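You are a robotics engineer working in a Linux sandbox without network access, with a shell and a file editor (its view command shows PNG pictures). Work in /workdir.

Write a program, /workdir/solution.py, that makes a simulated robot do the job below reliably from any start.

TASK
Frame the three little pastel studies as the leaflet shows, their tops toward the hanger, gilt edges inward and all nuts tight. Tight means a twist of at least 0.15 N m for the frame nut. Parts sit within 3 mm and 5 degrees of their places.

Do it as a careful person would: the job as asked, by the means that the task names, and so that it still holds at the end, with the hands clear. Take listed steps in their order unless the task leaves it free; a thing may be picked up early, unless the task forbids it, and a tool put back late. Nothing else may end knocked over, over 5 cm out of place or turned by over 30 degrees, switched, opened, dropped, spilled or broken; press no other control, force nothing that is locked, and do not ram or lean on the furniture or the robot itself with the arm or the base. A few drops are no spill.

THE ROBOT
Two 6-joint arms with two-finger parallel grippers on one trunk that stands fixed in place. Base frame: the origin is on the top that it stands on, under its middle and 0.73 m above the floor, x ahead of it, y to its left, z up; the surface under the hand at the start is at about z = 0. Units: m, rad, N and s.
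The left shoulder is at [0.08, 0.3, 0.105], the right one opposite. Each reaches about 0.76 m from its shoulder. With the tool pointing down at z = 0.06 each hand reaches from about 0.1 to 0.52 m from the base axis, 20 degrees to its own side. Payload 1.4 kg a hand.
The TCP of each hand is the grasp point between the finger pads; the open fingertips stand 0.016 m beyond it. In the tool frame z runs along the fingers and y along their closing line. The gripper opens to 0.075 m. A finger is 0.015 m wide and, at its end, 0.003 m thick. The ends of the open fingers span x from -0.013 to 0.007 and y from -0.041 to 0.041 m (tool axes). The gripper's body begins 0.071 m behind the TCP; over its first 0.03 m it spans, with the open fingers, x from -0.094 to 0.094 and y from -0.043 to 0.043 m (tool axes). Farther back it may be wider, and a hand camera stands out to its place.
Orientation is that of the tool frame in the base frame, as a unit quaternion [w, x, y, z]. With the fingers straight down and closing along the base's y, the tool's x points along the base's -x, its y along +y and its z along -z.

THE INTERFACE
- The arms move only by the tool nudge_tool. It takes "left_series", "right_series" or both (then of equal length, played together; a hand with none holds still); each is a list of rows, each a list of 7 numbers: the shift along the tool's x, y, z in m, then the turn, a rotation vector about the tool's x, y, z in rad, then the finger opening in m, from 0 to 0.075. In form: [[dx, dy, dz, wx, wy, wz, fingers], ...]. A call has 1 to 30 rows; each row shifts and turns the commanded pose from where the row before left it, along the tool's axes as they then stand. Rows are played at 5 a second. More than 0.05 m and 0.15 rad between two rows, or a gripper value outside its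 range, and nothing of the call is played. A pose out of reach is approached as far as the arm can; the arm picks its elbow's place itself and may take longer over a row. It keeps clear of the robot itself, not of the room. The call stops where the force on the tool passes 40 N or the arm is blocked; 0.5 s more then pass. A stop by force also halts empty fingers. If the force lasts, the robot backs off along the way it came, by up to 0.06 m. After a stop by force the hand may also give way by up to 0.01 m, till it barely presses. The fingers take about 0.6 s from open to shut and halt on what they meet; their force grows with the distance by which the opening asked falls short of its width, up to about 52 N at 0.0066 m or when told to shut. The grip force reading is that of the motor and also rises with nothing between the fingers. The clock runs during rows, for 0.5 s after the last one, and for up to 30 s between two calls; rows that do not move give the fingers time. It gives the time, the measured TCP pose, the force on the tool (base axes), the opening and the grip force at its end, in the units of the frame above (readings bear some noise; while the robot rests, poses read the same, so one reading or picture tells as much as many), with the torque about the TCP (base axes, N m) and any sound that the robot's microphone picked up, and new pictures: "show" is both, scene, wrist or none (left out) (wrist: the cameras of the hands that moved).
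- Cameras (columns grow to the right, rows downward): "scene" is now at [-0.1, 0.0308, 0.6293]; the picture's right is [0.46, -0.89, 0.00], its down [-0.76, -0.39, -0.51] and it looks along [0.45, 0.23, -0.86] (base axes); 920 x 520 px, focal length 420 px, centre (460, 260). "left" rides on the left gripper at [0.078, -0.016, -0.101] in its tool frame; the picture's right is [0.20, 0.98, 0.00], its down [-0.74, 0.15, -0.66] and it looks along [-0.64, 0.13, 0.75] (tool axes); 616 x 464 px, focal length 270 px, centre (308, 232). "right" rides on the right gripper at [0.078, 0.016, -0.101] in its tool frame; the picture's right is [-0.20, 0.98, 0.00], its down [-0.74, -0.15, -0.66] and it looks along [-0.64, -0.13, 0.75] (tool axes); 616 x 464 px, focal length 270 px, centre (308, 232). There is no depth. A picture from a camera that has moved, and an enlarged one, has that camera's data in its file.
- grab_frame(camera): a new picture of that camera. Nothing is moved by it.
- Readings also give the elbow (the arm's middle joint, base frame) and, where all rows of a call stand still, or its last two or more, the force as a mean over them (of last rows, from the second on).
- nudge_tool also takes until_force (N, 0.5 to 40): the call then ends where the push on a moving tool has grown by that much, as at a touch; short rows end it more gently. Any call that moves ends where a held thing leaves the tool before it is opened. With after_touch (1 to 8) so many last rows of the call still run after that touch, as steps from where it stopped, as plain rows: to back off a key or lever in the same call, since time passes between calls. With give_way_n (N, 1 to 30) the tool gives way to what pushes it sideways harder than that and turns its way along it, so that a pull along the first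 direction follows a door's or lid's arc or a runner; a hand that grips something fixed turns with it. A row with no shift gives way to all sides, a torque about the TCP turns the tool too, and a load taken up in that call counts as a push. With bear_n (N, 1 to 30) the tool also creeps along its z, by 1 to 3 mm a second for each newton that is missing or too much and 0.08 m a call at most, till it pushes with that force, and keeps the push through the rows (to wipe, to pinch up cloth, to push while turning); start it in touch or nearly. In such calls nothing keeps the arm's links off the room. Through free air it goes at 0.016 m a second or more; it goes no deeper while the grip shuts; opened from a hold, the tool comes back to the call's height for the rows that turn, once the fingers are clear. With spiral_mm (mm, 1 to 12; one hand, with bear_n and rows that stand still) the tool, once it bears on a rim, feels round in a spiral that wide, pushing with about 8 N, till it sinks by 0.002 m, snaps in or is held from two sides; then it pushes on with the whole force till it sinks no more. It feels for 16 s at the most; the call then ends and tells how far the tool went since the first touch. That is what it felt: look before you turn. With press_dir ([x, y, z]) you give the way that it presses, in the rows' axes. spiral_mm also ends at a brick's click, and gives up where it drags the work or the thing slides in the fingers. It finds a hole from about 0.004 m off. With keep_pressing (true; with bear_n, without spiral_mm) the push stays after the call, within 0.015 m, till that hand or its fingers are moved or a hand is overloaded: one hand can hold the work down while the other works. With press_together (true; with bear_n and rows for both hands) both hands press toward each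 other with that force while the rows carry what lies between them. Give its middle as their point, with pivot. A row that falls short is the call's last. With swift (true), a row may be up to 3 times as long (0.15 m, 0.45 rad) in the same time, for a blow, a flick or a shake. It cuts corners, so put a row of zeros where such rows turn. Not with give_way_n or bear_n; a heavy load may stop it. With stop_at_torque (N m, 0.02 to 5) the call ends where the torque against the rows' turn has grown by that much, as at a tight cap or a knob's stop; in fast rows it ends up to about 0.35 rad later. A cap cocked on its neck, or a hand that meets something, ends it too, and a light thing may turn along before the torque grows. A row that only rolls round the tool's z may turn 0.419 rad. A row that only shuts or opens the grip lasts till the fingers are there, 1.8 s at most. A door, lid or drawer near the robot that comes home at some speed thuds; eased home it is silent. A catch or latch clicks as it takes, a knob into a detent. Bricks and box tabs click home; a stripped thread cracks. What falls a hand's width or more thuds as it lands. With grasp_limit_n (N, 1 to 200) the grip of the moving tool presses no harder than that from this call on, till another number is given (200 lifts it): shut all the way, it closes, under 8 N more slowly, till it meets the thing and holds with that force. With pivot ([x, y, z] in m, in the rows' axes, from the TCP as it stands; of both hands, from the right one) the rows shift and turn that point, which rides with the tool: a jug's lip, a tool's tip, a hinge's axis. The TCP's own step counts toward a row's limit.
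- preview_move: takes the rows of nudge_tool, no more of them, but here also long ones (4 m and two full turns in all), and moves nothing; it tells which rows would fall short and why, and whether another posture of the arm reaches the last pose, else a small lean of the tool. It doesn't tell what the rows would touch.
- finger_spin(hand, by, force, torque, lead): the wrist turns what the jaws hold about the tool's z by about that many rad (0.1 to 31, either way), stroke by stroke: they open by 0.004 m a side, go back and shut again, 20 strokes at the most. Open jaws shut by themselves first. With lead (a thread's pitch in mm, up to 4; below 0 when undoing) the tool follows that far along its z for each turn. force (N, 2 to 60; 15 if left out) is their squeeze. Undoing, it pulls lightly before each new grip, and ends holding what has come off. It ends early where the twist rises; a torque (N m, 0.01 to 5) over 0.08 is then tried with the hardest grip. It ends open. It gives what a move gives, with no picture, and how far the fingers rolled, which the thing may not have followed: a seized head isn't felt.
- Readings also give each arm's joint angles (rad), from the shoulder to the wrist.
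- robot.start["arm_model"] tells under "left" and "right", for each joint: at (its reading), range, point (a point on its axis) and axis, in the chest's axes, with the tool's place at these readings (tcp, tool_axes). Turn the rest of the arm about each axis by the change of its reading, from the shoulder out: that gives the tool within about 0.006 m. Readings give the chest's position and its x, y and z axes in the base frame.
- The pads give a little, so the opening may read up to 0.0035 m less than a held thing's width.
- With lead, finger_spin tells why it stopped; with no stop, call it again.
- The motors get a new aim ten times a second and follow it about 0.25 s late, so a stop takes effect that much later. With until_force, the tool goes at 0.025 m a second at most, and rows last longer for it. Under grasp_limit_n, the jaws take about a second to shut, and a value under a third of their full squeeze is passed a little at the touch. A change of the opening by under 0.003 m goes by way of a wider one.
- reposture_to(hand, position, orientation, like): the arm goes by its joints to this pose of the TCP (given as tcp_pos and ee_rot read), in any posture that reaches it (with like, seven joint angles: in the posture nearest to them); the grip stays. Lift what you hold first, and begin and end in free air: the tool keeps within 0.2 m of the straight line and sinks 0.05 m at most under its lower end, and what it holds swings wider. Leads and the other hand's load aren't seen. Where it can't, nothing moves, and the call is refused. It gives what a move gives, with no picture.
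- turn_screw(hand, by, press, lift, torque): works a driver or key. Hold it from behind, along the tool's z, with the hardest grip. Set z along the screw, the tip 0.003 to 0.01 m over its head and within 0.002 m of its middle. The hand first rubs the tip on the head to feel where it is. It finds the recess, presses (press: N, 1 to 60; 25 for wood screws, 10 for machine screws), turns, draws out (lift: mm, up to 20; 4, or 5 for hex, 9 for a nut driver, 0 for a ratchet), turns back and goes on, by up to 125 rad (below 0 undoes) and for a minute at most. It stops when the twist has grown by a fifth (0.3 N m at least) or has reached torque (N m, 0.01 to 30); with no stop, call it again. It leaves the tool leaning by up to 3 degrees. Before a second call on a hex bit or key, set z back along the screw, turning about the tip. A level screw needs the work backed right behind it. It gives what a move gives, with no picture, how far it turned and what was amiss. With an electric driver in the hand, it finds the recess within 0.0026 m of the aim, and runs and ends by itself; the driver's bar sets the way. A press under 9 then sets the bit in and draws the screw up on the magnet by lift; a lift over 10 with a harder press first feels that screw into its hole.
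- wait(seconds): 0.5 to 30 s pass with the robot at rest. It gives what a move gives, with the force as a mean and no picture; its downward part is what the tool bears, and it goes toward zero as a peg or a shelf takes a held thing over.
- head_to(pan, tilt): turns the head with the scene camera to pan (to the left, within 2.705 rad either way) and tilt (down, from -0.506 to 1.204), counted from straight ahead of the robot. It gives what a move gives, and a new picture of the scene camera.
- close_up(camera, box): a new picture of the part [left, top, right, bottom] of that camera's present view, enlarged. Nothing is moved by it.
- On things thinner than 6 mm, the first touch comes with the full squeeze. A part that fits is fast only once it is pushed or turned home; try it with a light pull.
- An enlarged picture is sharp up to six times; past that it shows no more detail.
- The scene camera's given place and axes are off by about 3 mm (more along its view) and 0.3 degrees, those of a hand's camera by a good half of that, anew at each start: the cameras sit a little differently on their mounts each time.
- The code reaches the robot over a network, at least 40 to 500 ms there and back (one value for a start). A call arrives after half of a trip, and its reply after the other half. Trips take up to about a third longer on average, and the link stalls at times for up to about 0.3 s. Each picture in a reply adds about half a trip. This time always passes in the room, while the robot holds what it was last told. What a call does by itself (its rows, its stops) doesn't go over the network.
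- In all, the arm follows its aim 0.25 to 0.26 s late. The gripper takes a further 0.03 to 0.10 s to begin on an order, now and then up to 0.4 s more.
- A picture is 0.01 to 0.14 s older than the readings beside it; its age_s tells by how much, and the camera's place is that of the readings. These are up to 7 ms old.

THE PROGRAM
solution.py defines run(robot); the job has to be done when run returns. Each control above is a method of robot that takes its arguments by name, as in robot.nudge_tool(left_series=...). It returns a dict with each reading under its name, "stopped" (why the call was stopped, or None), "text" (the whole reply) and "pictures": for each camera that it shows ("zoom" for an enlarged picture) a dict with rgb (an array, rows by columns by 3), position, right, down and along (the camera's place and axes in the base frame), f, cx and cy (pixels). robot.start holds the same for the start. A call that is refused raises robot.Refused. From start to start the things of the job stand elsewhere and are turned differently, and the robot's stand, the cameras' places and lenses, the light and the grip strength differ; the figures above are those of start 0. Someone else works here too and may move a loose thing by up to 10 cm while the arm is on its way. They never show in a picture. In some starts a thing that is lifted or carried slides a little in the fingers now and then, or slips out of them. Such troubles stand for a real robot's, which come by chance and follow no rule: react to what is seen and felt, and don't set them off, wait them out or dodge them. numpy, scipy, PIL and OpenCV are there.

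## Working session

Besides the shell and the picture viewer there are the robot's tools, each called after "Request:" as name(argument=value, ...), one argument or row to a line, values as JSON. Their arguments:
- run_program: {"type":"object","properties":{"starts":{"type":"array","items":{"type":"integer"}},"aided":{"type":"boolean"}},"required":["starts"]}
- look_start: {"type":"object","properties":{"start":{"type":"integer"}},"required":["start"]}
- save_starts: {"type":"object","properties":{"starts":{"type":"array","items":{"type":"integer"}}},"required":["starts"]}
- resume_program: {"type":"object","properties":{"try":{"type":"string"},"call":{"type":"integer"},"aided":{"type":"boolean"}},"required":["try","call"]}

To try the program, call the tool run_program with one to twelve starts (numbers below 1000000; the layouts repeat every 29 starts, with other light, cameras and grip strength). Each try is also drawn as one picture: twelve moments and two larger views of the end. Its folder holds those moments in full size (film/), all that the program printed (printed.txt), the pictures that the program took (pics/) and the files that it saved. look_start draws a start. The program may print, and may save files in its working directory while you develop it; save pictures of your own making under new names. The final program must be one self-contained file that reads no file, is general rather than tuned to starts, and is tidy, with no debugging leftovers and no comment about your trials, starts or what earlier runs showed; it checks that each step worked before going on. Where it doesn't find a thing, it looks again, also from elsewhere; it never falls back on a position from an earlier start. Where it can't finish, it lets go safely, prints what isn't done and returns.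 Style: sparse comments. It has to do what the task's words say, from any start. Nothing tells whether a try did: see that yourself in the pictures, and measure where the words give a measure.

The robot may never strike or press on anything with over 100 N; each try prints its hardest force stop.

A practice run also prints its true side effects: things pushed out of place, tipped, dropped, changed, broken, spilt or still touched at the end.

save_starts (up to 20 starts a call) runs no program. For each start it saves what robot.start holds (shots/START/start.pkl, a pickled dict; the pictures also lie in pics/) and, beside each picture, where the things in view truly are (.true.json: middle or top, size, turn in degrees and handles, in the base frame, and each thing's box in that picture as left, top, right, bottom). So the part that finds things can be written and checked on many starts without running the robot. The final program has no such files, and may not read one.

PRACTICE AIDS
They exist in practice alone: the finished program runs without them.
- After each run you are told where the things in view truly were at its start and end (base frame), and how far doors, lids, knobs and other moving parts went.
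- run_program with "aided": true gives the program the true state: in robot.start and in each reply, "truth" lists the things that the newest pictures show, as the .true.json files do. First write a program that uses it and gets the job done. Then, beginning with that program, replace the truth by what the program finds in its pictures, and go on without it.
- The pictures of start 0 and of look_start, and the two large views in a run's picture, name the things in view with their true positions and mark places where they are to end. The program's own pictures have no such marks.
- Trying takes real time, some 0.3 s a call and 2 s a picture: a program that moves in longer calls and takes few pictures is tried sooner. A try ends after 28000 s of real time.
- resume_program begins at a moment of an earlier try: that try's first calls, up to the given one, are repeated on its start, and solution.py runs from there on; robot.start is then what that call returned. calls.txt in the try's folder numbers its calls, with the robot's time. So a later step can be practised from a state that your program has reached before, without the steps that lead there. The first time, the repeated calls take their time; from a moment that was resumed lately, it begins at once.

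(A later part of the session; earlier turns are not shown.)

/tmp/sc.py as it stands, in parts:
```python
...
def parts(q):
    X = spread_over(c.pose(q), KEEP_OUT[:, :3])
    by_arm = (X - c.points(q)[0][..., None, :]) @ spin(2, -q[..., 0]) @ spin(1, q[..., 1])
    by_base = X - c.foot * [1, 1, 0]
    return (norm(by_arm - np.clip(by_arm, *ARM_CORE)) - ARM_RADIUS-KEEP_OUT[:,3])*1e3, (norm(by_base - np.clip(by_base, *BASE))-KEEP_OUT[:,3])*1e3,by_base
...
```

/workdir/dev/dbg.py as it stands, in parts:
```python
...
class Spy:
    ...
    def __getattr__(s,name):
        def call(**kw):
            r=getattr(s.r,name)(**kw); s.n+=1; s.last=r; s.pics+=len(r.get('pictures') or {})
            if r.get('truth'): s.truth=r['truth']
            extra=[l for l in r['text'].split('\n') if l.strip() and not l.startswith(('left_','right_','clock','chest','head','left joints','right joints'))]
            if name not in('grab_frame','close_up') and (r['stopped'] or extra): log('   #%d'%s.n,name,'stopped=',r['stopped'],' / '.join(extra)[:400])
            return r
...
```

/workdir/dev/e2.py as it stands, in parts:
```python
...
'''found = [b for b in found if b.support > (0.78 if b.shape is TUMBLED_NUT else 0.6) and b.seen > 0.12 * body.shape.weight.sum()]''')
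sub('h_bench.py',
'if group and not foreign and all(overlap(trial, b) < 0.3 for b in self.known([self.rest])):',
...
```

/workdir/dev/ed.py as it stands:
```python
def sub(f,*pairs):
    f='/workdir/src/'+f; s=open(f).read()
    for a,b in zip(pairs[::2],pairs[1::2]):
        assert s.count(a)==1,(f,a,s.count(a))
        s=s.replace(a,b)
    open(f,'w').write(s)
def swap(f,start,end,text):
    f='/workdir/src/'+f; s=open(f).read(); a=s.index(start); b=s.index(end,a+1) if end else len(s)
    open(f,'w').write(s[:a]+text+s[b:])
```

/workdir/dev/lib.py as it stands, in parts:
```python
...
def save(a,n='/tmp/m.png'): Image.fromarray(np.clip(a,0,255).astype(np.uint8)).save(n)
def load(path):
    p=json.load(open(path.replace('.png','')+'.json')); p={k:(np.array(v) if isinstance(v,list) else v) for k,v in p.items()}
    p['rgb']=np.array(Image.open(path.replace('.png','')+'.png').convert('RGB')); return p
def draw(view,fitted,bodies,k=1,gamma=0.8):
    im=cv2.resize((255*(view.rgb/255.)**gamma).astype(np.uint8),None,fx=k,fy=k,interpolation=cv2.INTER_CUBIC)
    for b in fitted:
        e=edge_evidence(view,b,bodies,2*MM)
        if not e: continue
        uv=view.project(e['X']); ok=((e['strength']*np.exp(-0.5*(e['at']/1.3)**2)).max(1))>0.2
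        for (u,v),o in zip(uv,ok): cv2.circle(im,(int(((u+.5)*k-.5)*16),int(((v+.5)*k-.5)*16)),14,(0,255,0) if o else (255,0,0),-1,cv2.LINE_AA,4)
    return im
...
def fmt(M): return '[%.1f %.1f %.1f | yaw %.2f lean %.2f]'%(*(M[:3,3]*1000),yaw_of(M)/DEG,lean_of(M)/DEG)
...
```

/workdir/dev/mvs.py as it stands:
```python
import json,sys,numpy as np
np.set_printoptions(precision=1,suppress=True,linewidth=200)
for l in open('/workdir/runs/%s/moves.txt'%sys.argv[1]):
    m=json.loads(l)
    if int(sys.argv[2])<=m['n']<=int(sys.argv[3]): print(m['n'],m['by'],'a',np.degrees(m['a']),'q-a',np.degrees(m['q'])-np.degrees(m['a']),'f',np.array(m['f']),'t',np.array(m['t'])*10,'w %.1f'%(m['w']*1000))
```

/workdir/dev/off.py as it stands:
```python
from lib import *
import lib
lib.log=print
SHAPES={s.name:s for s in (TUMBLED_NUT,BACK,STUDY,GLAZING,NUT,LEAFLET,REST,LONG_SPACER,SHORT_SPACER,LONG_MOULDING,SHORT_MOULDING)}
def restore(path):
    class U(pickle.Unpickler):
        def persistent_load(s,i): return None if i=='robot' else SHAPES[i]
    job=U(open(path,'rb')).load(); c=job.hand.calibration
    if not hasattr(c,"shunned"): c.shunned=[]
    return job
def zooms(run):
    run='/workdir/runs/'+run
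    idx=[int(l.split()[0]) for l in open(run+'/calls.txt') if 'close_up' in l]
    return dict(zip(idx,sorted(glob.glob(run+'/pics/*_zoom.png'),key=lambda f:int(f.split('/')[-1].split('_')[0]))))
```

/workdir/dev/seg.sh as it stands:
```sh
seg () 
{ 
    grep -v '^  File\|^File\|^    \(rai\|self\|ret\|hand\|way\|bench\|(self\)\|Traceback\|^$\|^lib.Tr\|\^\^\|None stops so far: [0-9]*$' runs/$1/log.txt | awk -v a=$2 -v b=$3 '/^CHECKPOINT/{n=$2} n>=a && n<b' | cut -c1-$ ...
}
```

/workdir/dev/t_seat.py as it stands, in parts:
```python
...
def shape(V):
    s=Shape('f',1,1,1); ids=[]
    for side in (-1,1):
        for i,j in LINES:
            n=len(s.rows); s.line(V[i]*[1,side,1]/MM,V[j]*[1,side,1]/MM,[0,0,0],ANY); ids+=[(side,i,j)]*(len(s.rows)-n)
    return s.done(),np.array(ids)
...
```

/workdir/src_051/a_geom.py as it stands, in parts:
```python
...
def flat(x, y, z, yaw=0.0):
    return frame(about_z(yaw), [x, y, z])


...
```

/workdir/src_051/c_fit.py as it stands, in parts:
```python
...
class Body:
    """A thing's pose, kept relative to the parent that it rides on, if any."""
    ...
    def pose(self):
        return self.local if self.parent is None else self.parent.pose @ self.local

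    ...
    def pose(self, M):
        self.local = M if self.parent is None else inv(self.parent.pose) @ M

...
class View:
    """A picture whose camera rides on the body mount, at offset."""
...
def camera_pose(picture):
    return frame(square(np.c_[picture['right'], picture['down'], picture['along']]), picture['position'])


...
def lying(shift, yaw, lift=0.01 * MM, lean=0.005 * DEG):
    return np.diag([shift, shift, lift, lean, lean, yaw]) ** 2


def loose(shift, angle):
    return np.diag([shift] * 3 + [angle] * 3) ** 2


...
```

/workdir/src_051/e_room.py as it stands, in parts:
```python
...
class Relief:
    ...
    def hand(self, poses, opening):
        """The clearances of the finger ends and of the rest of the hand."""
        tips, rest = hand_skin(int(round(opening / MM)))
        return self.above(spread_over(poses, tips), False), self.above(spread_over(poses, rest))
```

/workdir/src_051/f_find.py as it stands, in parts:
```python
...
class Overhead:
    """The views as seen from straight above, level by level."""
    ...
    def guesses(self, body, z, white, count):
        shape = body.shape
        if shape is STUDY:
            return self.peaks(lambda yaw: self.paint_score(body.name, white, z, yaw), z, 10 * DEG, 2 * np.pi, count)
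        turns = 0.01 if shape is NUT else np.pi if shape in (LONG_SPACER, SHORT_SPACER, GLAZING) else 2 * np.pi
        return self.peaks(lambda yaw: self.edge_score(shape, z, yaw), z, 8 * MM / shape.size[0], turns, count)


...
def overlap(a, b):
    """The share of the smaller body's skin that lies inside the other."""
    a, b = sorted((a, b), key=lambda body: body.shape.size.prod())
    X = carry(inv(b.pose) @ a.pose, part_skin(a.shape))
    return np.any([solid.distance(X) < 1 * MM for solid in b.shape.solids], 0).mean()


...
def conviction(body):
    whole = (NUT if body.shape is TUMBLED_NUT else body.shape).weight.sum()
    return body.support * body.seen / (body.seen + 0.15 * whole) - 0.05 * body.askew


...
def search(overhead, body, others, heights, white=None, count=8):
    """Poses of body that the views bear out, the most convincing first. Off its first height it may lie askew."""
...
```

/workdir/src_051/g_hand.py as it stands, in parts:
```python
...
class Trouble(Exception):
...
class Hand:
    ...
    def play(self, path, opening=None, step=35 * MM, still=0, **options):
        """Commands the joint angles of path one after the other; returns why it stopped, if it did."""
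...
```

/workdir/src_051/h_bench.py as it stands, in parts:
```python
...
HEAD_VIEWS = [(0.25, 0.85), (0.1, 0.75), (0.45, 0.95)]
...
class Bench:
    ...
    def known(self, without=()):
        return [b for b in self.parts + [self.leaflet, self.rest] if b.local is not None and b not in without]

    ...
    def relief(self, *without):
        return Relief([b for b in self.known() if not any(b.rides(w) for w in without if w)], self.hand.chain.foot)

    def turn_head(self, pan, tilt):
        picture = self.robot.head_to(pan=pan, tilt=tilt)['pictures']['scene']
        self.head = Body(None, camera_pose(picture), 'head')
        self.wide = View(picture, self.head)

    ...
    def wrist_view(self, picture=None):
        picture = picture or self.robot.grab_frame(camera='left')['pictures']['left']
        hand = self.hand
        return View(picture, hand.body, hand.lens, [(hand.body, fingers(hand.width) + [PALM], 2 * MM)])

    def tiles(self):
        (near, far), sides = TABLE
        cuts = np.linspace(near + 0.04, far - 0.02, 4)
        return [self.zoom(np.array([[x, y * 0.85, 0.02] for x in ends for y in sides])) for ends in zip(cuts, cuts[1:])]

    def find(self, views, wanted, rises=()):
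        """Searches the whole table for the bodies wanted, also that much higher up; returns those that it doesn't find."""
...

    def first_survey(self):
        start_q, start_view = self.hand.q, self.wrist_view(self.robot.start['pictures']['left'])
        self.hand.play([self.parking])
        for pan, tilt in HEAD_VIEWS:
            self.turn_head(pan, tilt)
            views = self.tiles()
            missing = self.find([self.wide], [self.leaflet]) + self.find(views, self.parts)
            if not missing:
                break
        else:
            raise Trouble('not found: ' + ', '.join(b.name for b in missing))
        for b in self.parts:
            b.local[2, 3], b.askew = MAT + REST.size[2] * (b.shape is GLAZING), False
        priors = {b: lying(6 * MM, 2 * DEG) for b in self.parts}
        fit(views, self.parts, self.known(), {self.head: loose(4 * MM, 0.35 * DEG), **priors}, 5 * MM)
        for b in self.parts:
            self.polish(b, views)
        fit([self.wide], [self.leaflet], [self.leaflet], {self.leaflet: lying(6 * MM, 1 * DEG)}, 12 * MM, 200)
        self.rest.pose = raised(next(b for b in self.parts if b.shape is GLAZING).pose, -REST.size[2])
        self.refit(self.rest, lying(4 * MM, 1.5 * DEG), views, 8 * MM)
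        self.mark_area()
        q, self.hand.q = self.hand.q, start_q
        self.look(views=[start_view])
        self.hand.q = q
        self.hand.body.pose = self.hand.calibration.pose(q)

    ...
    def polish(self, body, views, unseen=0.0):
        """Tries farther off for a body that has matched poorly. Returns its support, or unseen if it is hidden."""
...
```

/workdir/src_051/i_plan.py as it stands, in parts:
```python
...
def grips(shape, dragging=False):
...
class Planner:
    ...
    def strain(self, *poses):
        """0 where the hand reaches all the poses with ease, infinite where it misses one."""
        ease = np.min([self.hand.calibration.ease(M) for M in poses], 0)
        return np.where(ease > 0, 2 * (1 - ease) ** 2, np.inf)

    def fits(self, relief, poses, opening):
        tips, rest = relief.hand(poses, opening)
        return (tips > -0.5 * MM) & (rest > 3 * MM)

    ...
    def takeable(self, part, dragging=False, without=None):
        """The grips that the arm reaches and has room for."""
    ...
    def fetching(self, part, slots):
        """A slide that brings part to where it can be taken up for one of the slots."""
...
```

View /workdir/runs/051_start76/film.png

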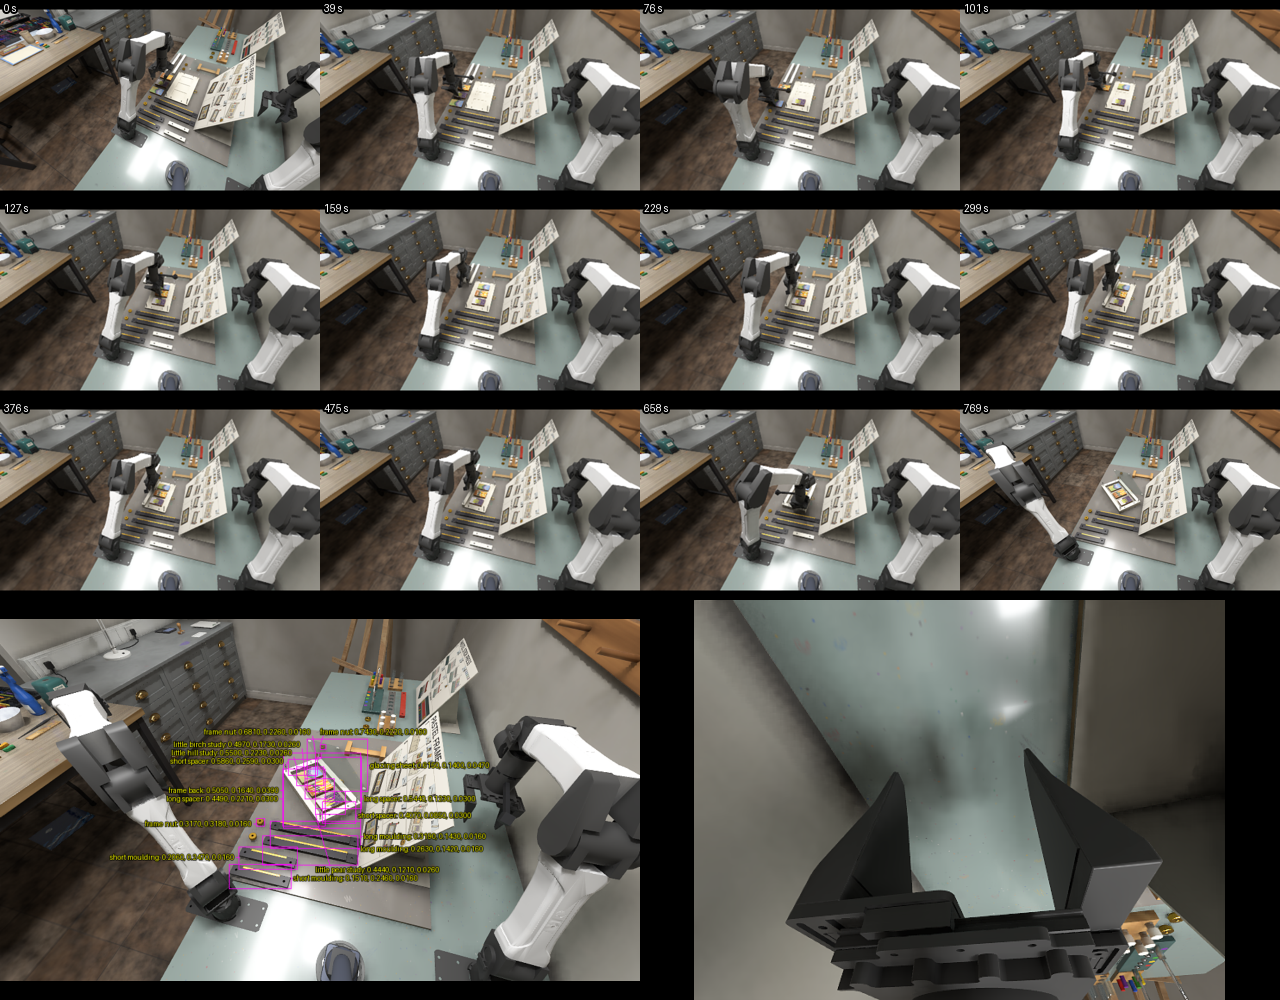

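```bash
cd /workdir; cat > /tmp/t67.py <<'EOF'
import sys; sys.path.insert(0,'/workdir/dev')
from off import *
j=restore('/workdir/runs/051_start67/ck_108.pkl'); b=j.bench; plan=j.plan; cal=b.hand.calibration
print(cal.x[:6]/DEG,cal.x[6:12]*1000)
for p in b.parts:
    if p.shape is LONG_SPACER:
        print(fmt(p.pose)); o=grips(p.shape,True); picks=p.pose@o.taken; st=plan.strain(picks,picks@BACK_OFF); ok=np.isfinite(st)
        r=b.relief(p); print('reachable',ok.sum(),'fits',plan.fits(r,picks[ok],0.027).sum(), len(plan.takeable(p,True).costs))
        for M,s in zip(picks[ok],st[ok]):
            t,re=r.hand(M,0.027); t2,re2=r.hand(M@BACK_OFF,0.027); print('  ',fmt(inv(p.pose)@M),'%.2f'%s,(np.array([t,re,t2,re2])*1000).round(1))
        print(plan.fetching(p,[s for s in j.slots if s.name==p.name]))
for p in b.known(): print(p.name,fmt(p.pose))
EOF
python3 /tmp/t67.py
```

```text
[-0.6631  0.1363 -0.1872  1.9054 -1.4964 -1.8481] [-3.7296 -2.3054 -3.6692 -0.0481 -0.2661 -2.4873]
[728.7 264.2 9.0 | yaw 179.44 lean 0.00]
reachable 15 fits 5 5
   [132.1 0.0 19.3 | yaw 180.00 lean 135.00] 0.00 [ 3.  12.  25.6 34.6]
   [131.4 0.0 19.9 | yaw 180.00 lean 140.00] 0.00 [ 3.  18.7 27.5 43.2]
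   [130.7 0.0 20.4 | yaw 180.00 lean 145.00] 0.00 [ 3.  20.6 29.2 46.8]
   [130.0 0.0 20.7 | yaw 180.00 lean 150.00] 0.00 [ 3.   6.1 30.7 50. ]
   [129.2 0.0 20.9 | yaw 180.00 lean 155.00] 0.09 [ 3.   4.6 32.  48.9]
   [107.1 -0.0 19.3 | yaw 180.00 lean 135.00] 0.00 [ 3.  -8.7 25.6 34.6]
   [106.4 0.0 19.9 | yaw 180.00 lean 140.00] 0.00 [  3.  -10.8  27.5  43.2]
   [105.7 0.0 20.4 | yaw 180.00 lean 145.00] 0.00 [  3.  -10.2  29.2  33.2]
   [105.0 0.0 20.7 | yaw 180.00 lean 150.00] 0.17 [  3.  -13.2  30.7  29.1]
   [82.1 0.0 19.3 | yaw 180.00 lean 135.00] 0.00 [  3.  -20.3  25.6  11. ]
   [81.4 0.0 19.9 | yaw 180.00 lean 140.00] 0.00 [  3.  -21.4  27.5   9.7]
   [80.7 0.0 20.4 | yaw 180.00 lean 145.00] 0.27 [  3.  -18.7  29.2  10. ]
   [57.1 0.0 19.3 | yaw 180.00 lean 135.00] 0.00 [-26.  -13.6  25.6  -1.8]
   [56.4 0.0 19.9 | yaw 180.00 lean 140.00] 0.42 [-26.   -9.6  27.5   3.1]
   [32.1 -0.0 19.3 | yaw 180.00 lean 135.00] 0.68 [-26.   -3.4  -3.4   9.1]
None
[729.0 312.1 9.0 | yaw 179.43 lean 0.00]
reachable 15 fits 12 12
   [132.1 -0.0 19.3 | yaw 180.00 lean 135.00] 0.00 [ 3.  17.4 25.6 40. ]
   [131.4 -0.0 19.9 | yaw 180.00 lean 140.00] 0.00 [ 3.  27.7 27.5 52.2]
   [130.7 -0.0 20.4 | yaw 180.00 lean 145.00] 0.00 [ 3.  28.2 29.2 55.8]
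   [130.0 0.0 20.7 | yaw 180.00 lean 150.00] 0.00 [ 3.  26.7 30.7 59. ]
   [129.2 0.0 20.9 | yaw 180.00 lean 155.00] 0.08 [ 3.  27.3 32.  60.8]
   [107.1 -0.0 19.3 | yaw 180.00 lean 135.00] 0.00 [ 3.  17.4 25.6 40. ]
   [106.4 -0.0 19.9 | yaw 180.00 lean 140.00] 0.00 [ 3.  20.4 27.5 49. ]
   [105.7 -0.0 20.4 | yaw 180.00 lean 145.00] 0.00 [ 3.  22.1 29.2 48.3]
   [105.0 0.0 20.7 | yaw 180.00 lean 150.00] 0.15 [ 3.  23.5 30.7 51.2]
   [82.1 -0.0 19.3 | yaw 180.00 lean 135.00] 0.00 [ 3.  17.4 25.6 40. ]
   [81.4 -0.0 19.9 | yaw 180.00 lean 140.00] 0.00 [ 3.  20.4 27.5 44.9]
   [80.7 -0.0 20.4 | yaw 180.00 lean 145.00] 0.24 [ 3.  22.1 29.2 48.3]
   [57.1 0.0 19.3 | yaw 180.00 lean 135.00] 0.00 [-26.   10.1  25.6  40. ]
   [56.4 -0.0 19.9 | yaw 180.00 lean 140.00] 0.39 [-26.   11.4  27.5  44.6]
   [32.1 0.0 19.3 | yaw 180.00 lean 135.00] 0.65 [-26.   -3.4  -3.4  32.7]
None
back [498.2 156.2 9.0 | yaw -0.54 lean 0.00]
long spacer [728.7 264.2 9.0 | yaw 179.44 lean 0.00]
long spacer [729.0 312.1 9.0 | yaw 179.43 lean 0.00]
long moulding [317.9 143.0 9.0 | yaw -90.38 lean 0.00]
long moulding [262.0 143.5 9.0 | yaw -90.41 lean 0.00]
short moulding [206.8 248.9 9.0 | yaw -90.40 lean 0.00]
short moulding [151.8 249.6 9.0 | yaw -90.31 lean 0.00]
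short spacer [150.5 79.5 9.0 | yaw 89.53 lean 0.00]
short spacer [205.6 79.0 9.0 | yaw 89.52 lean 0.00]
hill [571.5 155.1 18.0 | yaw -0.70 lean 0.00]
birch [498.7 155.6 18.0 | yaw -0.24 lean 0.00]
pear [423.6 157.0 18.0 | yaw -0.39 lean 0.00]
glazing [748.8 288.9 35.0 | yaw 89.53 lean 0.00]
nut [263.7 318.6 9.0 | yaw 0.14 lean 0.00]
nut [319.6 318.0 9.0 | yaw -0.01 lean 0.00]
nut [683.3 214.5 9.0 | yaw 0.06 lean 0.00]
nut [743.1 213.9 9.0 | yaw 0.11 lean 0.00]
leaflet [441.5 -1.0 8.6 | yaw -0.27 lean 0.00]
rest [748.5 289.2 9.0 | yaw 89.57 lean 0.00]
```

```bash
cd /workdir; head -8 runs/051_start67/log.txt | cut -c1-330; cat > /tmp/t67.py <<'EOF'
import sys; sys.path.insert(0,'/workdir/dev')
from off import *
j=restore('/workdir/runs/051_start67/ck_043.pkl'); b=j.bench; z=zooms('051_start67'); ks=sorted(z)[:3]; print(ks)
views=[View(load(z[k]),b.head) for k in ks]
g=next(p for p in b.parts if p.shape is GLAZING); g.local=None
ov=Overhead(views,[b.leaflet])
print([fmt(M) for M in ov.guesses(g,0.035,b.white,16)])
for tr in search(ov,g,b.known([b.rest]),[0.035],b.white,8): print(tr.shape.name,fmt(tr.pose),'%.2f %d %.2f'%(tr.support,tr.seen,conviction(tr)))
g.pose=flat(0.748,0.038,0.035,89.5*DEG); fit(views,[g],b.known([b.rest]),{g:lying(3*MM,1*DEG,1.5*MM)},6*MM,300); print(fmt(g.pose),g.support,g.seen)
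save(draw(views[2],[g],b.known([b.rest]),1.5))
EOF
python3 /tmp/t67.py
```

```text
 fit#0 find_lens reach 9 ffin:0.99/69
       moved [1.1 1.2 -0.5 | 0.01 0.01 -0.01] sd [0.2 0.3 0.4 | 0.09 0.10 0.09] [78.9 -15.5 -101.4 | yaw 78.23 lean 41.13]
 fit#5 first_survey reach 5 bbac:0.95/605 lspa:1.00/157 lspa:1.00/154 lmou:0.98/477 lmou:0.98/377 smou:0.90/151 smou:0.89/141 sspa:1.00/73 sspa:1.00/70 hhil:0.93/118 bbir:0.98/151 ppea:0.96/103 ggla:0.75/99 nnut:0.99/55 nnut:1.00/52 nnut:1.00/49 nnut:1.00/25
 fit#5 refit reach 16 ggla:0.75/99
      glazing moved [0.1 -0.0 -0.0 | 0.00 0.00 -0.02] sd [0.3 0.2 0.0 | 0.00 0.00 0.13] [748.8 288.9 35.0 | yaw 89.50 lean 0.00]
polish glazing 0.75/0.31 -> 0.75/0.31 [0.1 -0.0 -0.0 | 0.00 0.00 -0.02]
 fit#5 first_survey reach 12 llea:1.00/31
      leaflet moved [1.7 -4.0 0.0 | -0.00 -0.00 0.21] sd [0.8 0.4 0.0 | 0.00 0.00 0.16] [441.5 -1.0 8.6 | yaw -0.27 lean 0.00]
[3, 4, 5]
['[746.0 38.0 35.0 | yaw 89.98 lean 0.00]', '[748.0 290.0 35.0 | yaw 89.98 lean 0.00]', '[482.0 152.0 35.0 | yaw 0.00 lean 0.00]', '[484.0 152.0 35.0 | yaw 179.95 lean 0.00]', '[542.0 128.0 35.0 | yaw 42.44 lean 0.00]', '[746.0 38.0 35.0 | yaw 146.00 lean 0.00]', '[548.0 118.0 35.0 | yaw 47.53 lean 0.00]', '[438.0 192.0 35.0 | yaw 79.79 lean 0.00]', '[682.0 212.0 35.0 | yaw 8.49 lean 0.00]', '[600.0 280.0 35.0 | yaw 152.79 lean 0.00]', '[556.0 234.0 35.0 | yaw 179.95 lean 0.00]', '[556.0 234.0 35.0 | yaw 0.00 lean 0.00]', '[394.0 314.0 35.0 | yaw 30.56 lean 0.00]', '[730.0 274.0 35.0 | yaw 156.18 lean 0.00]', '[682.0 210.0 35.0 | yaw 132.42 lean 0.00]', '[562.0 242.0 35.0 | yaw 174.86 lean 0.00]']
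glazing [746.9 38.9 35.0 | yaw 89.55 lean 0.00] 1.00 93 0.66
glazing [749.6 289.1 34.4 | yaw 89.53 lean 0.00] 0.75 99 0.51
[747.0 39.0 34.8 | yaw 89.54 lean 0.00] 0.9999999999999999 93.70466233885597
```

View /tmp/m.png

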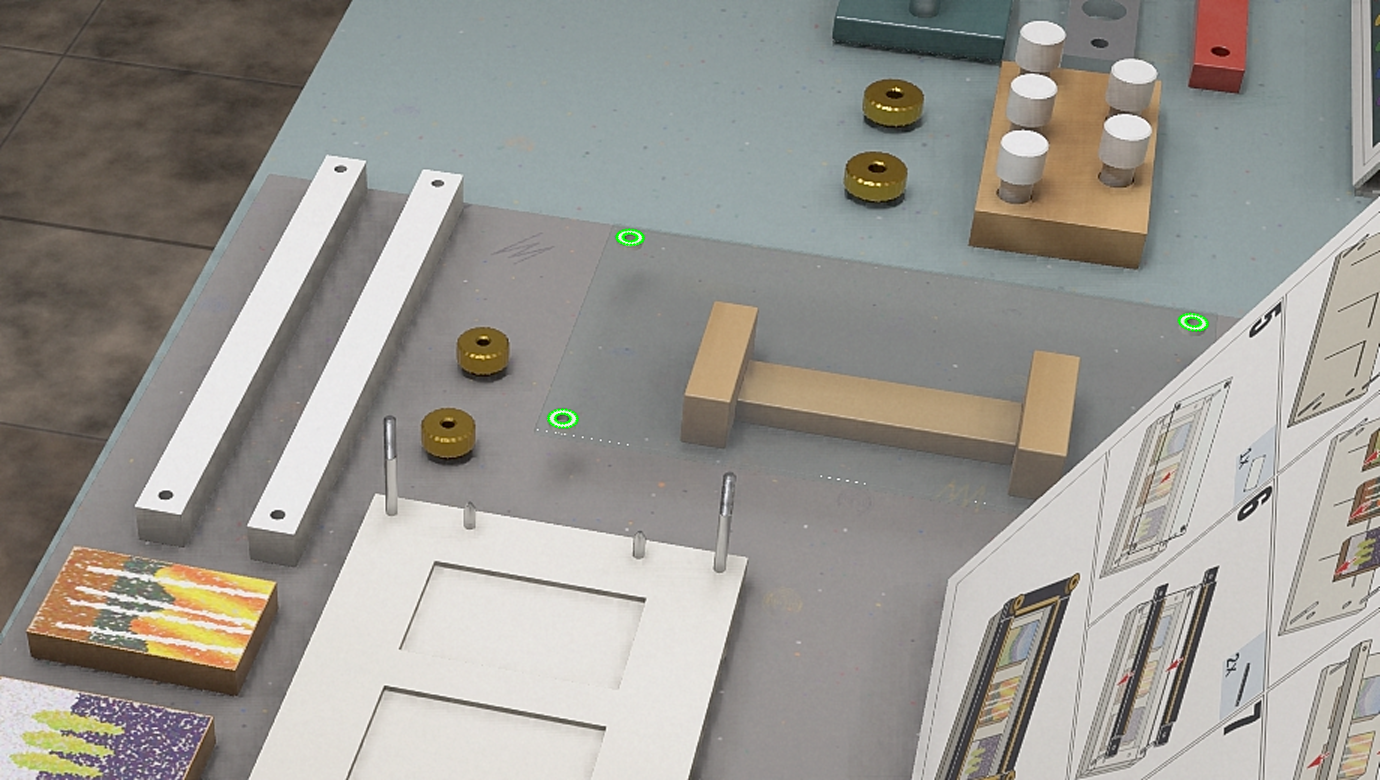

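```bash
cd /workdir; cat > /tmp/t67.py <<'EOF'
import sys; sys.path.insert(0,'/workdir/dev')
from off import *
run=sys.argv[1]
j=restore(sorted(glob.glob('/workdir/runs/%s/ck_*.pkl'%run))[0]); b=j.bench; z=zooms(run); ks=sorted(z)[:3]
pic=load('/workdir/runs/%s/pics/002_scene.png'%run); b.head=Body(None,camera_pose(pic)); b.wide=View(pic,b.head)
views=[View(load(z[k]),b.head) for k in ks]
for p in b.parts+[b.leaflet,b.rest]: p.parent=None; p.local=None
b.area=None
b.find([b.wide],[b.leaflet]); print(fmt(b.leaflet.pose))
_s=lib.search
def s2(ov,body,*a):
    r=_s(ov,body,*a)
    if body.shape is GLAZING:
        print([fmt(M) for M in ov.guesses(body,0.035,b.white,6)])
        for tr in r: print(tr.shape.name,fmt(tr.pose),'%.2f %d %.2f'%(tr.support,tr.seen,conviction(tr)))
        g=Body(GLAZING,flat(0.748,0.038,0.035,89.5*DEG)); print([(o.name,overlap(g,o)) for o in a[0] if overlap(g,o)>0])
    return r
lib.search=s2
print(b.find(views,b.parts))
EOF
python3 /tmp/t67.py 051_start67
```

```text
[439.8 3.0 8.6 | yaw -0.49 lean 0.00]
['[738.0 40.0 35.0 | yaw 89.98 lean 0.00]', '[536.0 128.0 35.0 | yaw 42.44 lean 0.00]', '[740.0 288.0 35.0 | yaw 89.98 lean 0.00]', '[482.0 152.0 35.0 | yaw 0.00 lean 0.00]', '[482.0 154.0 35.0 | yaw 179.95 lean 0.00]', '[694.0 250.0 35.0 | yaw 171.46 lean 0.00]']
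glazing [741.4 289.6 34.1 | yaw 90.14 lean 0.00] 0.66 93 0.44
glazing [739.2 38.0 33.9 | yaw 88.74 lean 0.00] 0.65 95 0.43
[]
[]
```

```bash
cd /workdir/dev; cat > e8.py <<'EOF'
from ed import *
swap('h_bench.py','    def first_survey(self):',"        for b in self.parts:\n            self.polish(b, views)\n        fit([self.wide]",'''    def lay_out(self, views, group):
        """Finds a group of parts lying flat, and trues the head's camera by them; returns those missing."""
        missing = self.find(views, group)
        found = [b for b in self.parts if b.local is not None]
        for b in found:
            b.local[2, 3], b.askew = MAT + REST.size[2] * (b.shape is GLAZING), False
        priors = {b: lying(6 * MM, 2 * DEG) for b in found}
        fit(views, found, self.known(), {self.head: loose(4 * MM, 0.35 * DEG), **priors}, 5 * MM)
        return missing

    def first_survey(self):
        start_q, start_view = self.hand.q, self.wrist_view(self.robot.start['pictures']['left'])
        self.hand.play([self.parking])
        for pan, tilt in HEAD_VIEWS:
            self.turn_head(pan, tilt)
            views = self.tiles()
            for b in self.parts:
                b.local = None
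            missing = self.find([self.wide], [self.leaflet]) or self.lay_out(views, self.parts[:-5]) or self.lay_out(views, self.parts[-5:])
            if not missing:
                break
        else:
            raise Trouble('not found: ' + ', '.join(b.name for b in missing))
''')
EOF
python3 e8.py; cat > /tmp/tfs.py <<'EOF'
import sys; sys.path.insert(0,'/workdir/dev')
from off import *
lib.log=lambda *a:None
for run in sys.argv[1:]:
    j=restore(sorted(glob.glob('/workdir/runs/%s/ck_*.pkl'%run))[0]); b=j.bench; z=zooms(run); ks=sorted(z)[:3]
    pic=load('/workdir/runs/%s/pics/002_scene.png'%run); b.head=Body(None,camera_pose(pic)); b.wide=View(pic,b.head)
    views=[View(load(z[k]),b.head) for k in ks]
    for p in b.parts+[b.leaflet,b.rest]: p.parent=None; p.local=None
    b.area=None
    _s=search; out=[]
    def s2(ov,body,*a):
        r=_s(ov,body,*a)
        if body.shape is GLAZING: out.append(' | '.join('%.0f %.0f %.2f'%(*tr.pose[:2,3]*1000,conviction(tr)) for tr in r[:3]))
        return r
    lib.search=s2
    m=b.find([b.wide],[b.leaflet]) or b.lay_out(views,b.parts[:-5]) or b.lay_out(views,b.parts[-5:])
    w=min(b.parts,key=lambda p:p.support)
    print(run,[p.name for p in m],out,'worst',w.name,'%.2f'%w.support,flush=True)
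EOF
cd ../runs; (OMP_NUM_THREADS=1 python3 /tmp/tfs.py 051_start* > /tmp/tfs.txt 2>&1 &) ; . ../dev/seg.sh; seg 051_start64 912 1089 150 | grep -v "fit#\|moved\|guess" | head -120
```

```text
grep: runs/051_start64/log.txt: No such file or directory
```

```bash
cd /workdir; . dev/seg.sh; seg 051_start64 912 1089 170 | grep -v "fit#\|hand moved\|guess\|back moved\|^  *nut moved\|read \|swayed" | head -70
```

```text
CHECKPOINT 912 step t=0 pics 326 cpu 164 wall 3535
PLAN place nut 0.11390227612807469 [-0.1 0.4 21.7 | yaw 105.00 lean 175.00] [125.0 68.0 47.0 | yaw 140.00 lean 0.00]
   #914 nudge_tool stopped= None stops so far: 1, the hardest at 40 N
polish nut 0.79/0.41 -> 0.79/0.41 [0.0 -0.0 -0.0 | 0.00 -0.00 -0.01]
   #917 nudge_tool stopped= None stops so far: 1, the hardest at 40 N
   #918 nudge_tool stopped= None stops so far: 1, the hardest at 40 N
   #919 nudge_tool stopped= None stops so far: 1, the hardest at 40 N
   #920 nudge_tool stopped= None stops so far: 1, the hardest at 40 N
   #921 nudge_tool stopped= None stops so far: 1, the hardest at 40 N
   #922 nudge_tool stopped= None stops so far: 1, the hardest at 40 N
around nut [1.0 0.8 -2.2 | 0.21 -0.12 0.14]
   #923 nudge_tool stopped= None stops so far: 1, the hardest at 40 N
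grip nut 0.0223 [-0.2 0.9 -2.0 | 0.32 0.09 -0.14]
   #926 nudge_tool stopped= None stops so far: 1, the hardest at 40 N
   #927 nudge_tool stopped= None stops so far: 1, the hardest at 40 N
   #928 nudge_tool stopped= None stops so far: 1, the hardest at 40 N
   #929 nudge_tool stopped= None stops so far: 1, the hardest at 40 N
   #932 nudge_tool stopped= None stops so far: 1, the hardest at 40 N
   #933 nudge_tool stopped= None stops so far: 1, the hardest at 40 N
   #934 nudge_tool stopped= None stops so far: 1, the hardest at 40 N
   #935 nudge_tool stopped= None stops so far: 1, the hardest at 40 N
   #936 nudge_tool stopped= None stops so far: 1, the hardest at 40 N
lined up [[-6.9, -0.5, 4.7]]
   #939 nudge_tool stopped= None stops so far: 1, the hardest at 40 N
   #940 nudge_tool stopped= None stops so far: 1, the hardest at 40 N
   #941 nudge_tool stopped= None stops so far: 1, the hardest at 40 N
   #942 nudge_tool stopped= None stops so far: 1, the hardest at 40 N
   #943 nudge_tool stopped= None stops so far: 1, the hardest at 40 N
lined up [[-6.3, 2.2, 0.4]]
   #946 nudge_tool stopped= None stops so far: 1, the hardest at 40 N
   #947 nudge_tool stopped= None stops so far: 1, the hardest at 40 N
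   #948 nudge_tool stopped= None stops so far: 1, the hardest at 40 N
   #949 nudge_tool stopped= None stops so far: 1, the hardest at 40 N
   #950 nudge_tool stopped= None stops so far: 1, the hardest at 40 N
lined up [[-6.2, 2.5, 3.6]]
   #953 nudge_tool stopped= None stops so far: 1, the hardest at 40 N
   seen [[-2.4, 0.7, 3.2]]
  truth [('frame nut', [0.766, 0.2, 0.016], 178.0, 0), ('frame nut', [0.445, 0.229, 0.076], 101.0, 1), ('frame nut', [0.191, 0.106, 0.063], 139.0, 0)]
   #956 nudge_tool stopped= None stops so far: 1, the hardest at 40 N
   #957 nudge_tool stopped= None stops so far: 1, the hardest at 40 N
   #958 nudge_tool stopped= None stops so far: 1, the hardest at 40 N
   #959 nudge_tool stopped= None stops so far: 1, the hardest at 40 N
   #960 nudge_tool stopped= None stops so far: 1, the hardest at 40 N
   #961 nudge_tool stopped= None stops so far: 1, the hardest at 40 N
lined up [[-7.8, 0.3, 2.4]]
   #964 nudge_tool stopped= None stops so far: 1, the hardest at 40 N
   #965 nudge_tool stopped= None stops so far: 1, the hardest at 40 N
   #966 nudge_tool stopped= None stops so far: 1, the hardest at 40 N
   #967 nudge_tool stopped= None stops so far: 1, the hardest at 40 N
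   #968 nudge_tool stopped= None stops so far: 1, the hardest at 40 N
lined up [[-7.0, 3.0, 1.0]]
   #971 nudge_tool stopped= None stops so far: 1, the hardest at 40 N
   #972 nudge_tool stopped= None stops so far: 1, the hardest at 40 N
   #973 nudge_tool stopped= None stops so far: 1, the hardest at 40 N
   #974 nudge_tool stopped= None stops so far: 1, the hardest at 40 N
   #975 nudge_tool stopped= None stops so far: 1, the hardest at 40 N
lined up [[-6.9, 3.1, 1.1]]
   #978 nudge_tool stopped= None stops so far: 1, the hardest at 40 N
   #979 nudge_tool stopped= None stops so far: 1, the hardest at 40 N
   seen [[-7.1, 3.2, 0.5]]
  truth [('frame nut', [0.766, 0.2, 0.016], 178.0, 0), ('frame nut', [0.44, 0.233, 0.076], 101.0, 1), ('frame nut', [0.191, 0.106, 0.063], 139.0, 0)]
   #982 nudge_tool stopped= None stops so far: 1, the hardest at 40 N
   #983 nudge_tool stopped= None stops so far: 1, the hardest at 40 N
   #984 nudge_tool stopped= None stops so far: 1, the hardest at 40 N
   #985 nudge_tool stopped= None stops so far: 1, the hardest at 40 N
   #986 nudge_tool stopped= None stops so far: 1, the hardest at 40 N
   #987 nudge_tool stopped= None stops so far: 1, the hardest at 40 N
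lined up [[-8.4, 1.1, 0.9]]
   #990 nudge_tool stopped= None stops so far: 1, the hardest at 40 N
   #991 nudge_tool stopped= None stops so far: 1, the hardest at 40 N
```

```bash
cd /workdir; sed -i 's/if l.strip() and not l.startswith((/if l.strip() and not l.startswith(("stops so far",/' dev/dbg.py; grep -n "stopped= [^N]" runs/051_start64/log.txt | cut -c1-260; python3 dev/mvs.py 051_start64 878 945 | cut -c1-170; cat /tmp/tfs.txt
```

```text
1253:   #685 nudge_tool stopped= stopped in row 5 (left hand): the torque grew by the amount asked; the commanded pose is now the measured one stopped in row 5 (left hand): the torque grew by the amount asked; the commanded pose is now the measured one
1255:   #689 nudge_tool stopped= stopped in row 3 (left hand): the torque grew by the amount asked; the commanded pose is now the measured one stopped in row 3 (left hand): the torque grew by the amount asked; the commanded pose is now the measured one
1504:   #844 nudge_tool stopped= stopped in row 4 (left hand): the torque grew by the amount asked; the commanded pose is now the measured one stopped in row 4 (left hand): the torque grew by the amount asked; the commanded pose is now the measured one
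1506:   #848 nudge_tool stopped= stopped in row 3 (left hand): the torque grew by the amount asked; the commanded pose is now the measured one stopped in row 3 (left hand): the torque grew by the amount asked; the commanded pose is now the measured one
2067:   #888 nudge_tool stopped= stopped in row 10 (left hand): the force on the tool passed its limit at 40 N (the readings are from after the stop); the commanded pose is now the measured one stops so far: 1, the hardest at 40 N / stopped in row 10 (left han
881 go/reach_for a [10.6 56.3 42.  43.4 95.6  7.4] q-a [ 1.3  1.  -6.8  7.5 -3.1  4.3] f [ 7.5 -2.1 -0.2] t [0.  0.7 1.1] w 42.1
882 settle/reach_for a [10.6 56.2 42.6 42.9 95.6  7.4] q-a [ 1.3  1.9 -6.9  8.2 -3.   4.2] f [ 8.2 -1.9  1.3] t [0.2 0.9 0.3] w 42.1
883 settle/reach_for a [ 9.8 54.9 46.2 39.3 97.4  4.9] q-a [ 1.4  0.9 -6.4  7.6 -3.   4.4] f [10.9 -2.6  4.4] t [-0.6  1.   0.2] w 42.1
884 settle/reach_for a [ 9.4 55.1 46.2 39.3 98.1  4.4] q-a [ 1.5  0.8 -5.   7.1 -2.8  4.2] f [17.2 -4.1  2.1] t [-0.5  1.5  0.7] w 42.1
885 settle/reach_for a [ 9.2 55.2 46.2 39.3 98.3  4.4] q-a [ 1.5  0.7 -4.2  6.7 -3.   4.3] f [ 4.8 -1.3  0.6] t [-0.4  0.5 -0.1] w 42.1
886 settle/reach_for a [ 9.1 55.3 46.2 39.3 98.5  4.4] q-a [ 1.4  0.7 -4.   6.3 -3.1  4.1] f [ 4.7 -1.7  0.6] t [ 0.   0.4 -0.2] w 42.1
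887 grip/take a [ 9.1 55.3 46.2 39.3 98.5  4.4] q-a [ 1.4  0.3 -3.8  6.3 -2.7  4.2] f [ 7.9 -1.5  2.1] t [ 0.1  0.3 -0.1] w 0.0
888 regroup/work a [11.1 57.9 33.1 57.1 93.5 11.4] q-a [0. 0. 0. 0. 0. 0.] f [17.7 -4.1  2.7] t [0.5 1.5 0.4] w 0.0
890 regroup/work a [-57.3  27.   63.4  86.   89.7   0.3] q-a [-0.2 -0.4  0.9 -4.3 -0.7 -0.2] f [ 1.7  0.8 -0.9] t [ 3.6 -2.   0.7] w 0.0
894 travel/reach_for a [ 8.1 52.1 46.6 38.  86.5 -7.1] q-a [ 1.2 -1.  -1.6  3.5 -1.1  3.1] f [ 3.  -1.7  1.3] t [0.  0.4 0.9] w 42.1
897 go/reach_for a [ 8.4 60.6 35.6 40.6 86.6 -6.9] q-a [ 1.5 -1.5  1.2  1.8 -1.3  3.2] f [11.8 -1.8  0.4] t [-1.4  1.5 -0.1] w 42.1
898 settle/reach_for a [ 8.4 60.4 36.3 40.  86.6 -6.9] q-a [ 1.4 -1.1 -0.3  2.7 -1.4  3.2] f [-4.5 -0.3 -0.6] t [-0.2 -0.5  0.2] w 42.1
899 settle/reach_for a [ 7.5 60.9 37.2 37.8 87.4 -8.8] q-a [ 1.2 -1.2 -0.8  2.9 -1.7  3.1] f [ 9.3 -1.7  3.3] t [0.  1.6 0.2] w 42.1
900 settle/reach_for a [ 7.3 61.3 37.6 37.  88.  -9.5] q-a [ 1.5 -1.7  0.6  2.3 -1.4  3.1] f [-14.5   2.2  -2.7] t [-0.4 -1.3 -1.1] w 42.1
901 settle/reach_for a [ 7.  61.7 36.9 37.1 87.9 -9.8] q-a [ 1.4 -2.   0.7  2.3 -1.4  2.9] f [15.6 -2.4  1.6] t [-0.3 -0.1 -0.3] w 42.1
902 settle/reach_for a [ 7.  62.1 36.6 37.1 87.9 -9.8] q-a [ 1.3 -2.   0.4  2.5 -1.5  2.9] f [2.2 0.3 0.6] t [-0.2  0.4 -0.1] w 42.1
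903 grip/take a [ 7.  62.1 36.6 37.1 87.9 -9.8] q-a [ 1.3 -2.6  1.9  1.4 -1.4  3.1] f [-1.2 -0.1 -0.4] t [0.7 0.2 0.3] w 20.7
908 go/slide a [  1.1  23.3 102.4  10.3  84.4 -15. ] q-a [ 1.8 -1.7 -0.2  4.  -0.5  3.3] f [ 2.9 -0.6 -0.1] t [0.2 0.6 0.4] w 20.7
909 grip/let_go a [  1.1  23.3 102.4  10.3  84.4 -15. ] q-a [ 1.7 -1.8 -0.3  4.1 -0.9  3.1] f [ 1.6 -0.6 -0.1] t [0.3 0.3 0.1] w 30.8
910 go/let_go a [  0.8  18.  102.6  16.4  84.5 -15.4] q-a [ 1.6 -1.6 -1.   3.5 -1.1  2.8] f [ 4.5 -0.6  0.3] t [-0.3 -0.4  0.1] w 30.8
914 travel/reach_for a [ -2.7  41.1  62.   67.5  86.  101. ] q-a [ 1.3 -1.6 -0.2  2.7 -2.4  1.1] f [-3.  -0.6 -1.3] t [-0.1 -0.4 -0.3] w 41.9
917 go/reach_for a [ -2.3  41.6  67.5  61.2  86.4 101.5] q-a [ 1.4 -1.7 -0.1  3.4 -2.8  1.7] f [-2.7 -0.8  1.1] t [-0.8  0.6 -0.1] w 41.9
918 settle/reach_for a [ -2.3  41.6  67.8  60.8  86.4 101.5] q-a [ 1.4 -1.9  0.1  3.2 -2.8  1.6] f [4.5 0.7 2.4] t [-0.1  0.9 -0.3] w 41.9
919 settle/reach_for a [ -3.1  42.8  68.2  58.5  88.  100.5] q-a [ 1.4 -2.5  1.   2.5 -2.6  1.9] f [4.1 0.  1.2] t [-0.8  0.9  0.5] w 41.9
920 settle/reach_for a [ -3.5  43.6  67.6  58.1  88.6 100. ] q-a [ 1.4 -2.4  1.5  2.5 -2.6  2. ] f [-5.9 -1.5 -0.8] t [0.  0.3 0.3] w 41.9
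921 settle/reach_for a [-3.6 43.9 67.1 57.9 88.8 99.7] q-a [ 1.5 -2.2  1.1  2.8 -2.6  2. ] f [-3.3 -0.9 -1. ] t [-0.4  0.2  0. ] w 41.9
922 settle/reach_for a [-3.7 43.9 67.1 57.7 88.9 99.5] q-a [ 1.4 -2.1  1.3  2.2 -2.4  2.1] f [-5.2 -1.2 -0.8] t [-0.7  0.3  0.6] w 41.9
923 grip/take a [-3.7 43.9 67.1 57.7 88.9 99.5] q-a [ 1.4 -2.1  1.3  2.5 -2.2  1.8] f [-1.7  0.1  0.4] t [0.2 0.  0.3] w 22.3
926 go/place a [-3.7 43.7 64.9 60.4 89.1 99.3] q-a [ 1.3 -2.   1.7  2.  -2.3  2. ] f [-7.9 -1.6 -3.1] t [ 0.  -1.1  0.6] w 22.3
929 travel/place a [ 21.2  16.3  89.7  64.2  95.1 -97.8] q-a [ 1.3  0.4 -4.7  5.7 -3.   1.9] f [ 3.2 -1.8  1.3] t [0.1 0.5 0. ] w 22.3
932 settle/line_up a [ 21.2  17.8  89.1  63.6  94.9 -98. ] q-a [ 1.3 -0.5 -4.1  5.4 -3.   1.7] f [-7.7  2.8 -4.6] t [ 0.3 -1.1  1.1] w 22.3
933 settle/line_up a [ 20.4  18.1  92.   60.2  96.7 -99. ] q-a [ 1.7 -0.7 -3.6  5.1 -2.9  2.1] f [0.  0.4 0. ] t [-0.5  0.2  0.2] w 22.3
934 settle/line_up a [ 19.9  18.3  92.6  60.2  97.4 -99.7] q-a [ 1.6 -0.9 -3.7  5.1 -3.3  2.1] f [ 0.7 -0.8  0.6] t [-0.3  0.7  0.5] w 22.3
935 settle/line_up a [ 19.7  18.6  92.6  60.2  97.8 -99.9] q-a [ 1.5 -0.9 -3.7  5.2 -3.4  2.2] f [-0.1 -1.1 -0.5] t [-0.4  0.2  0. ] w 22.3
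936 settle/line_up a [  19.7   18.7   92.6   60.2   97.9 -100.1] q-a [ 1.5 -1.  -3.7  5.2 -3.4  2.4] f [ 0.  -0.6  1.1] t [-0.1 -0.2  0.2] w 22.3
939 settle/line_up a [  19.4   18.8   92.8   60.    97.7 -100.3] q-a [ 1.6 -1.2 -3.4  4.9 -3.2  2.3] f [ 0.4 -0.9 -0.8] t [-0.2  0.3  0.4] w 22.3
940 settle/line_up a [  19.3   18.9   92.8   60.    97.7 -100.4] q-a [ 1.7 -1.  -3.3  5.1 -3.2  2. ] f [-8.1  2.6 -3. ] t [-0.4 -1.2  1. ] w 22.3
941 settle/line_up a [  19.2   18.8   92.8   60.    97.7 -100.1] q-a [ 1.7 -0.8 -3.4  5.  -3.2  1.8] f [-2.7  0.3 -0.7] t [-0.2 -0.4 -0.1] w 22.3
942 settle/line_up a [  19.2   18.7   92.8   60.    97.7 -100. ] q-a [ 1.7 -0.7 -3.5  5.  -3.2  1.7] f [ 0.7  0.2 -1.1] t [ 0.3  0.2 -0.3] w 22.3
943 settle/line_up a [ 19.2  18.6  92.8  60.   97.7 -99.9] q-a [ 1.6 -0.5 -3.5  5.2 -3.2  1.6] f [-0.1 -0.4 -2.7] t [-0.4 -0.8  0.1] w 22.3
```

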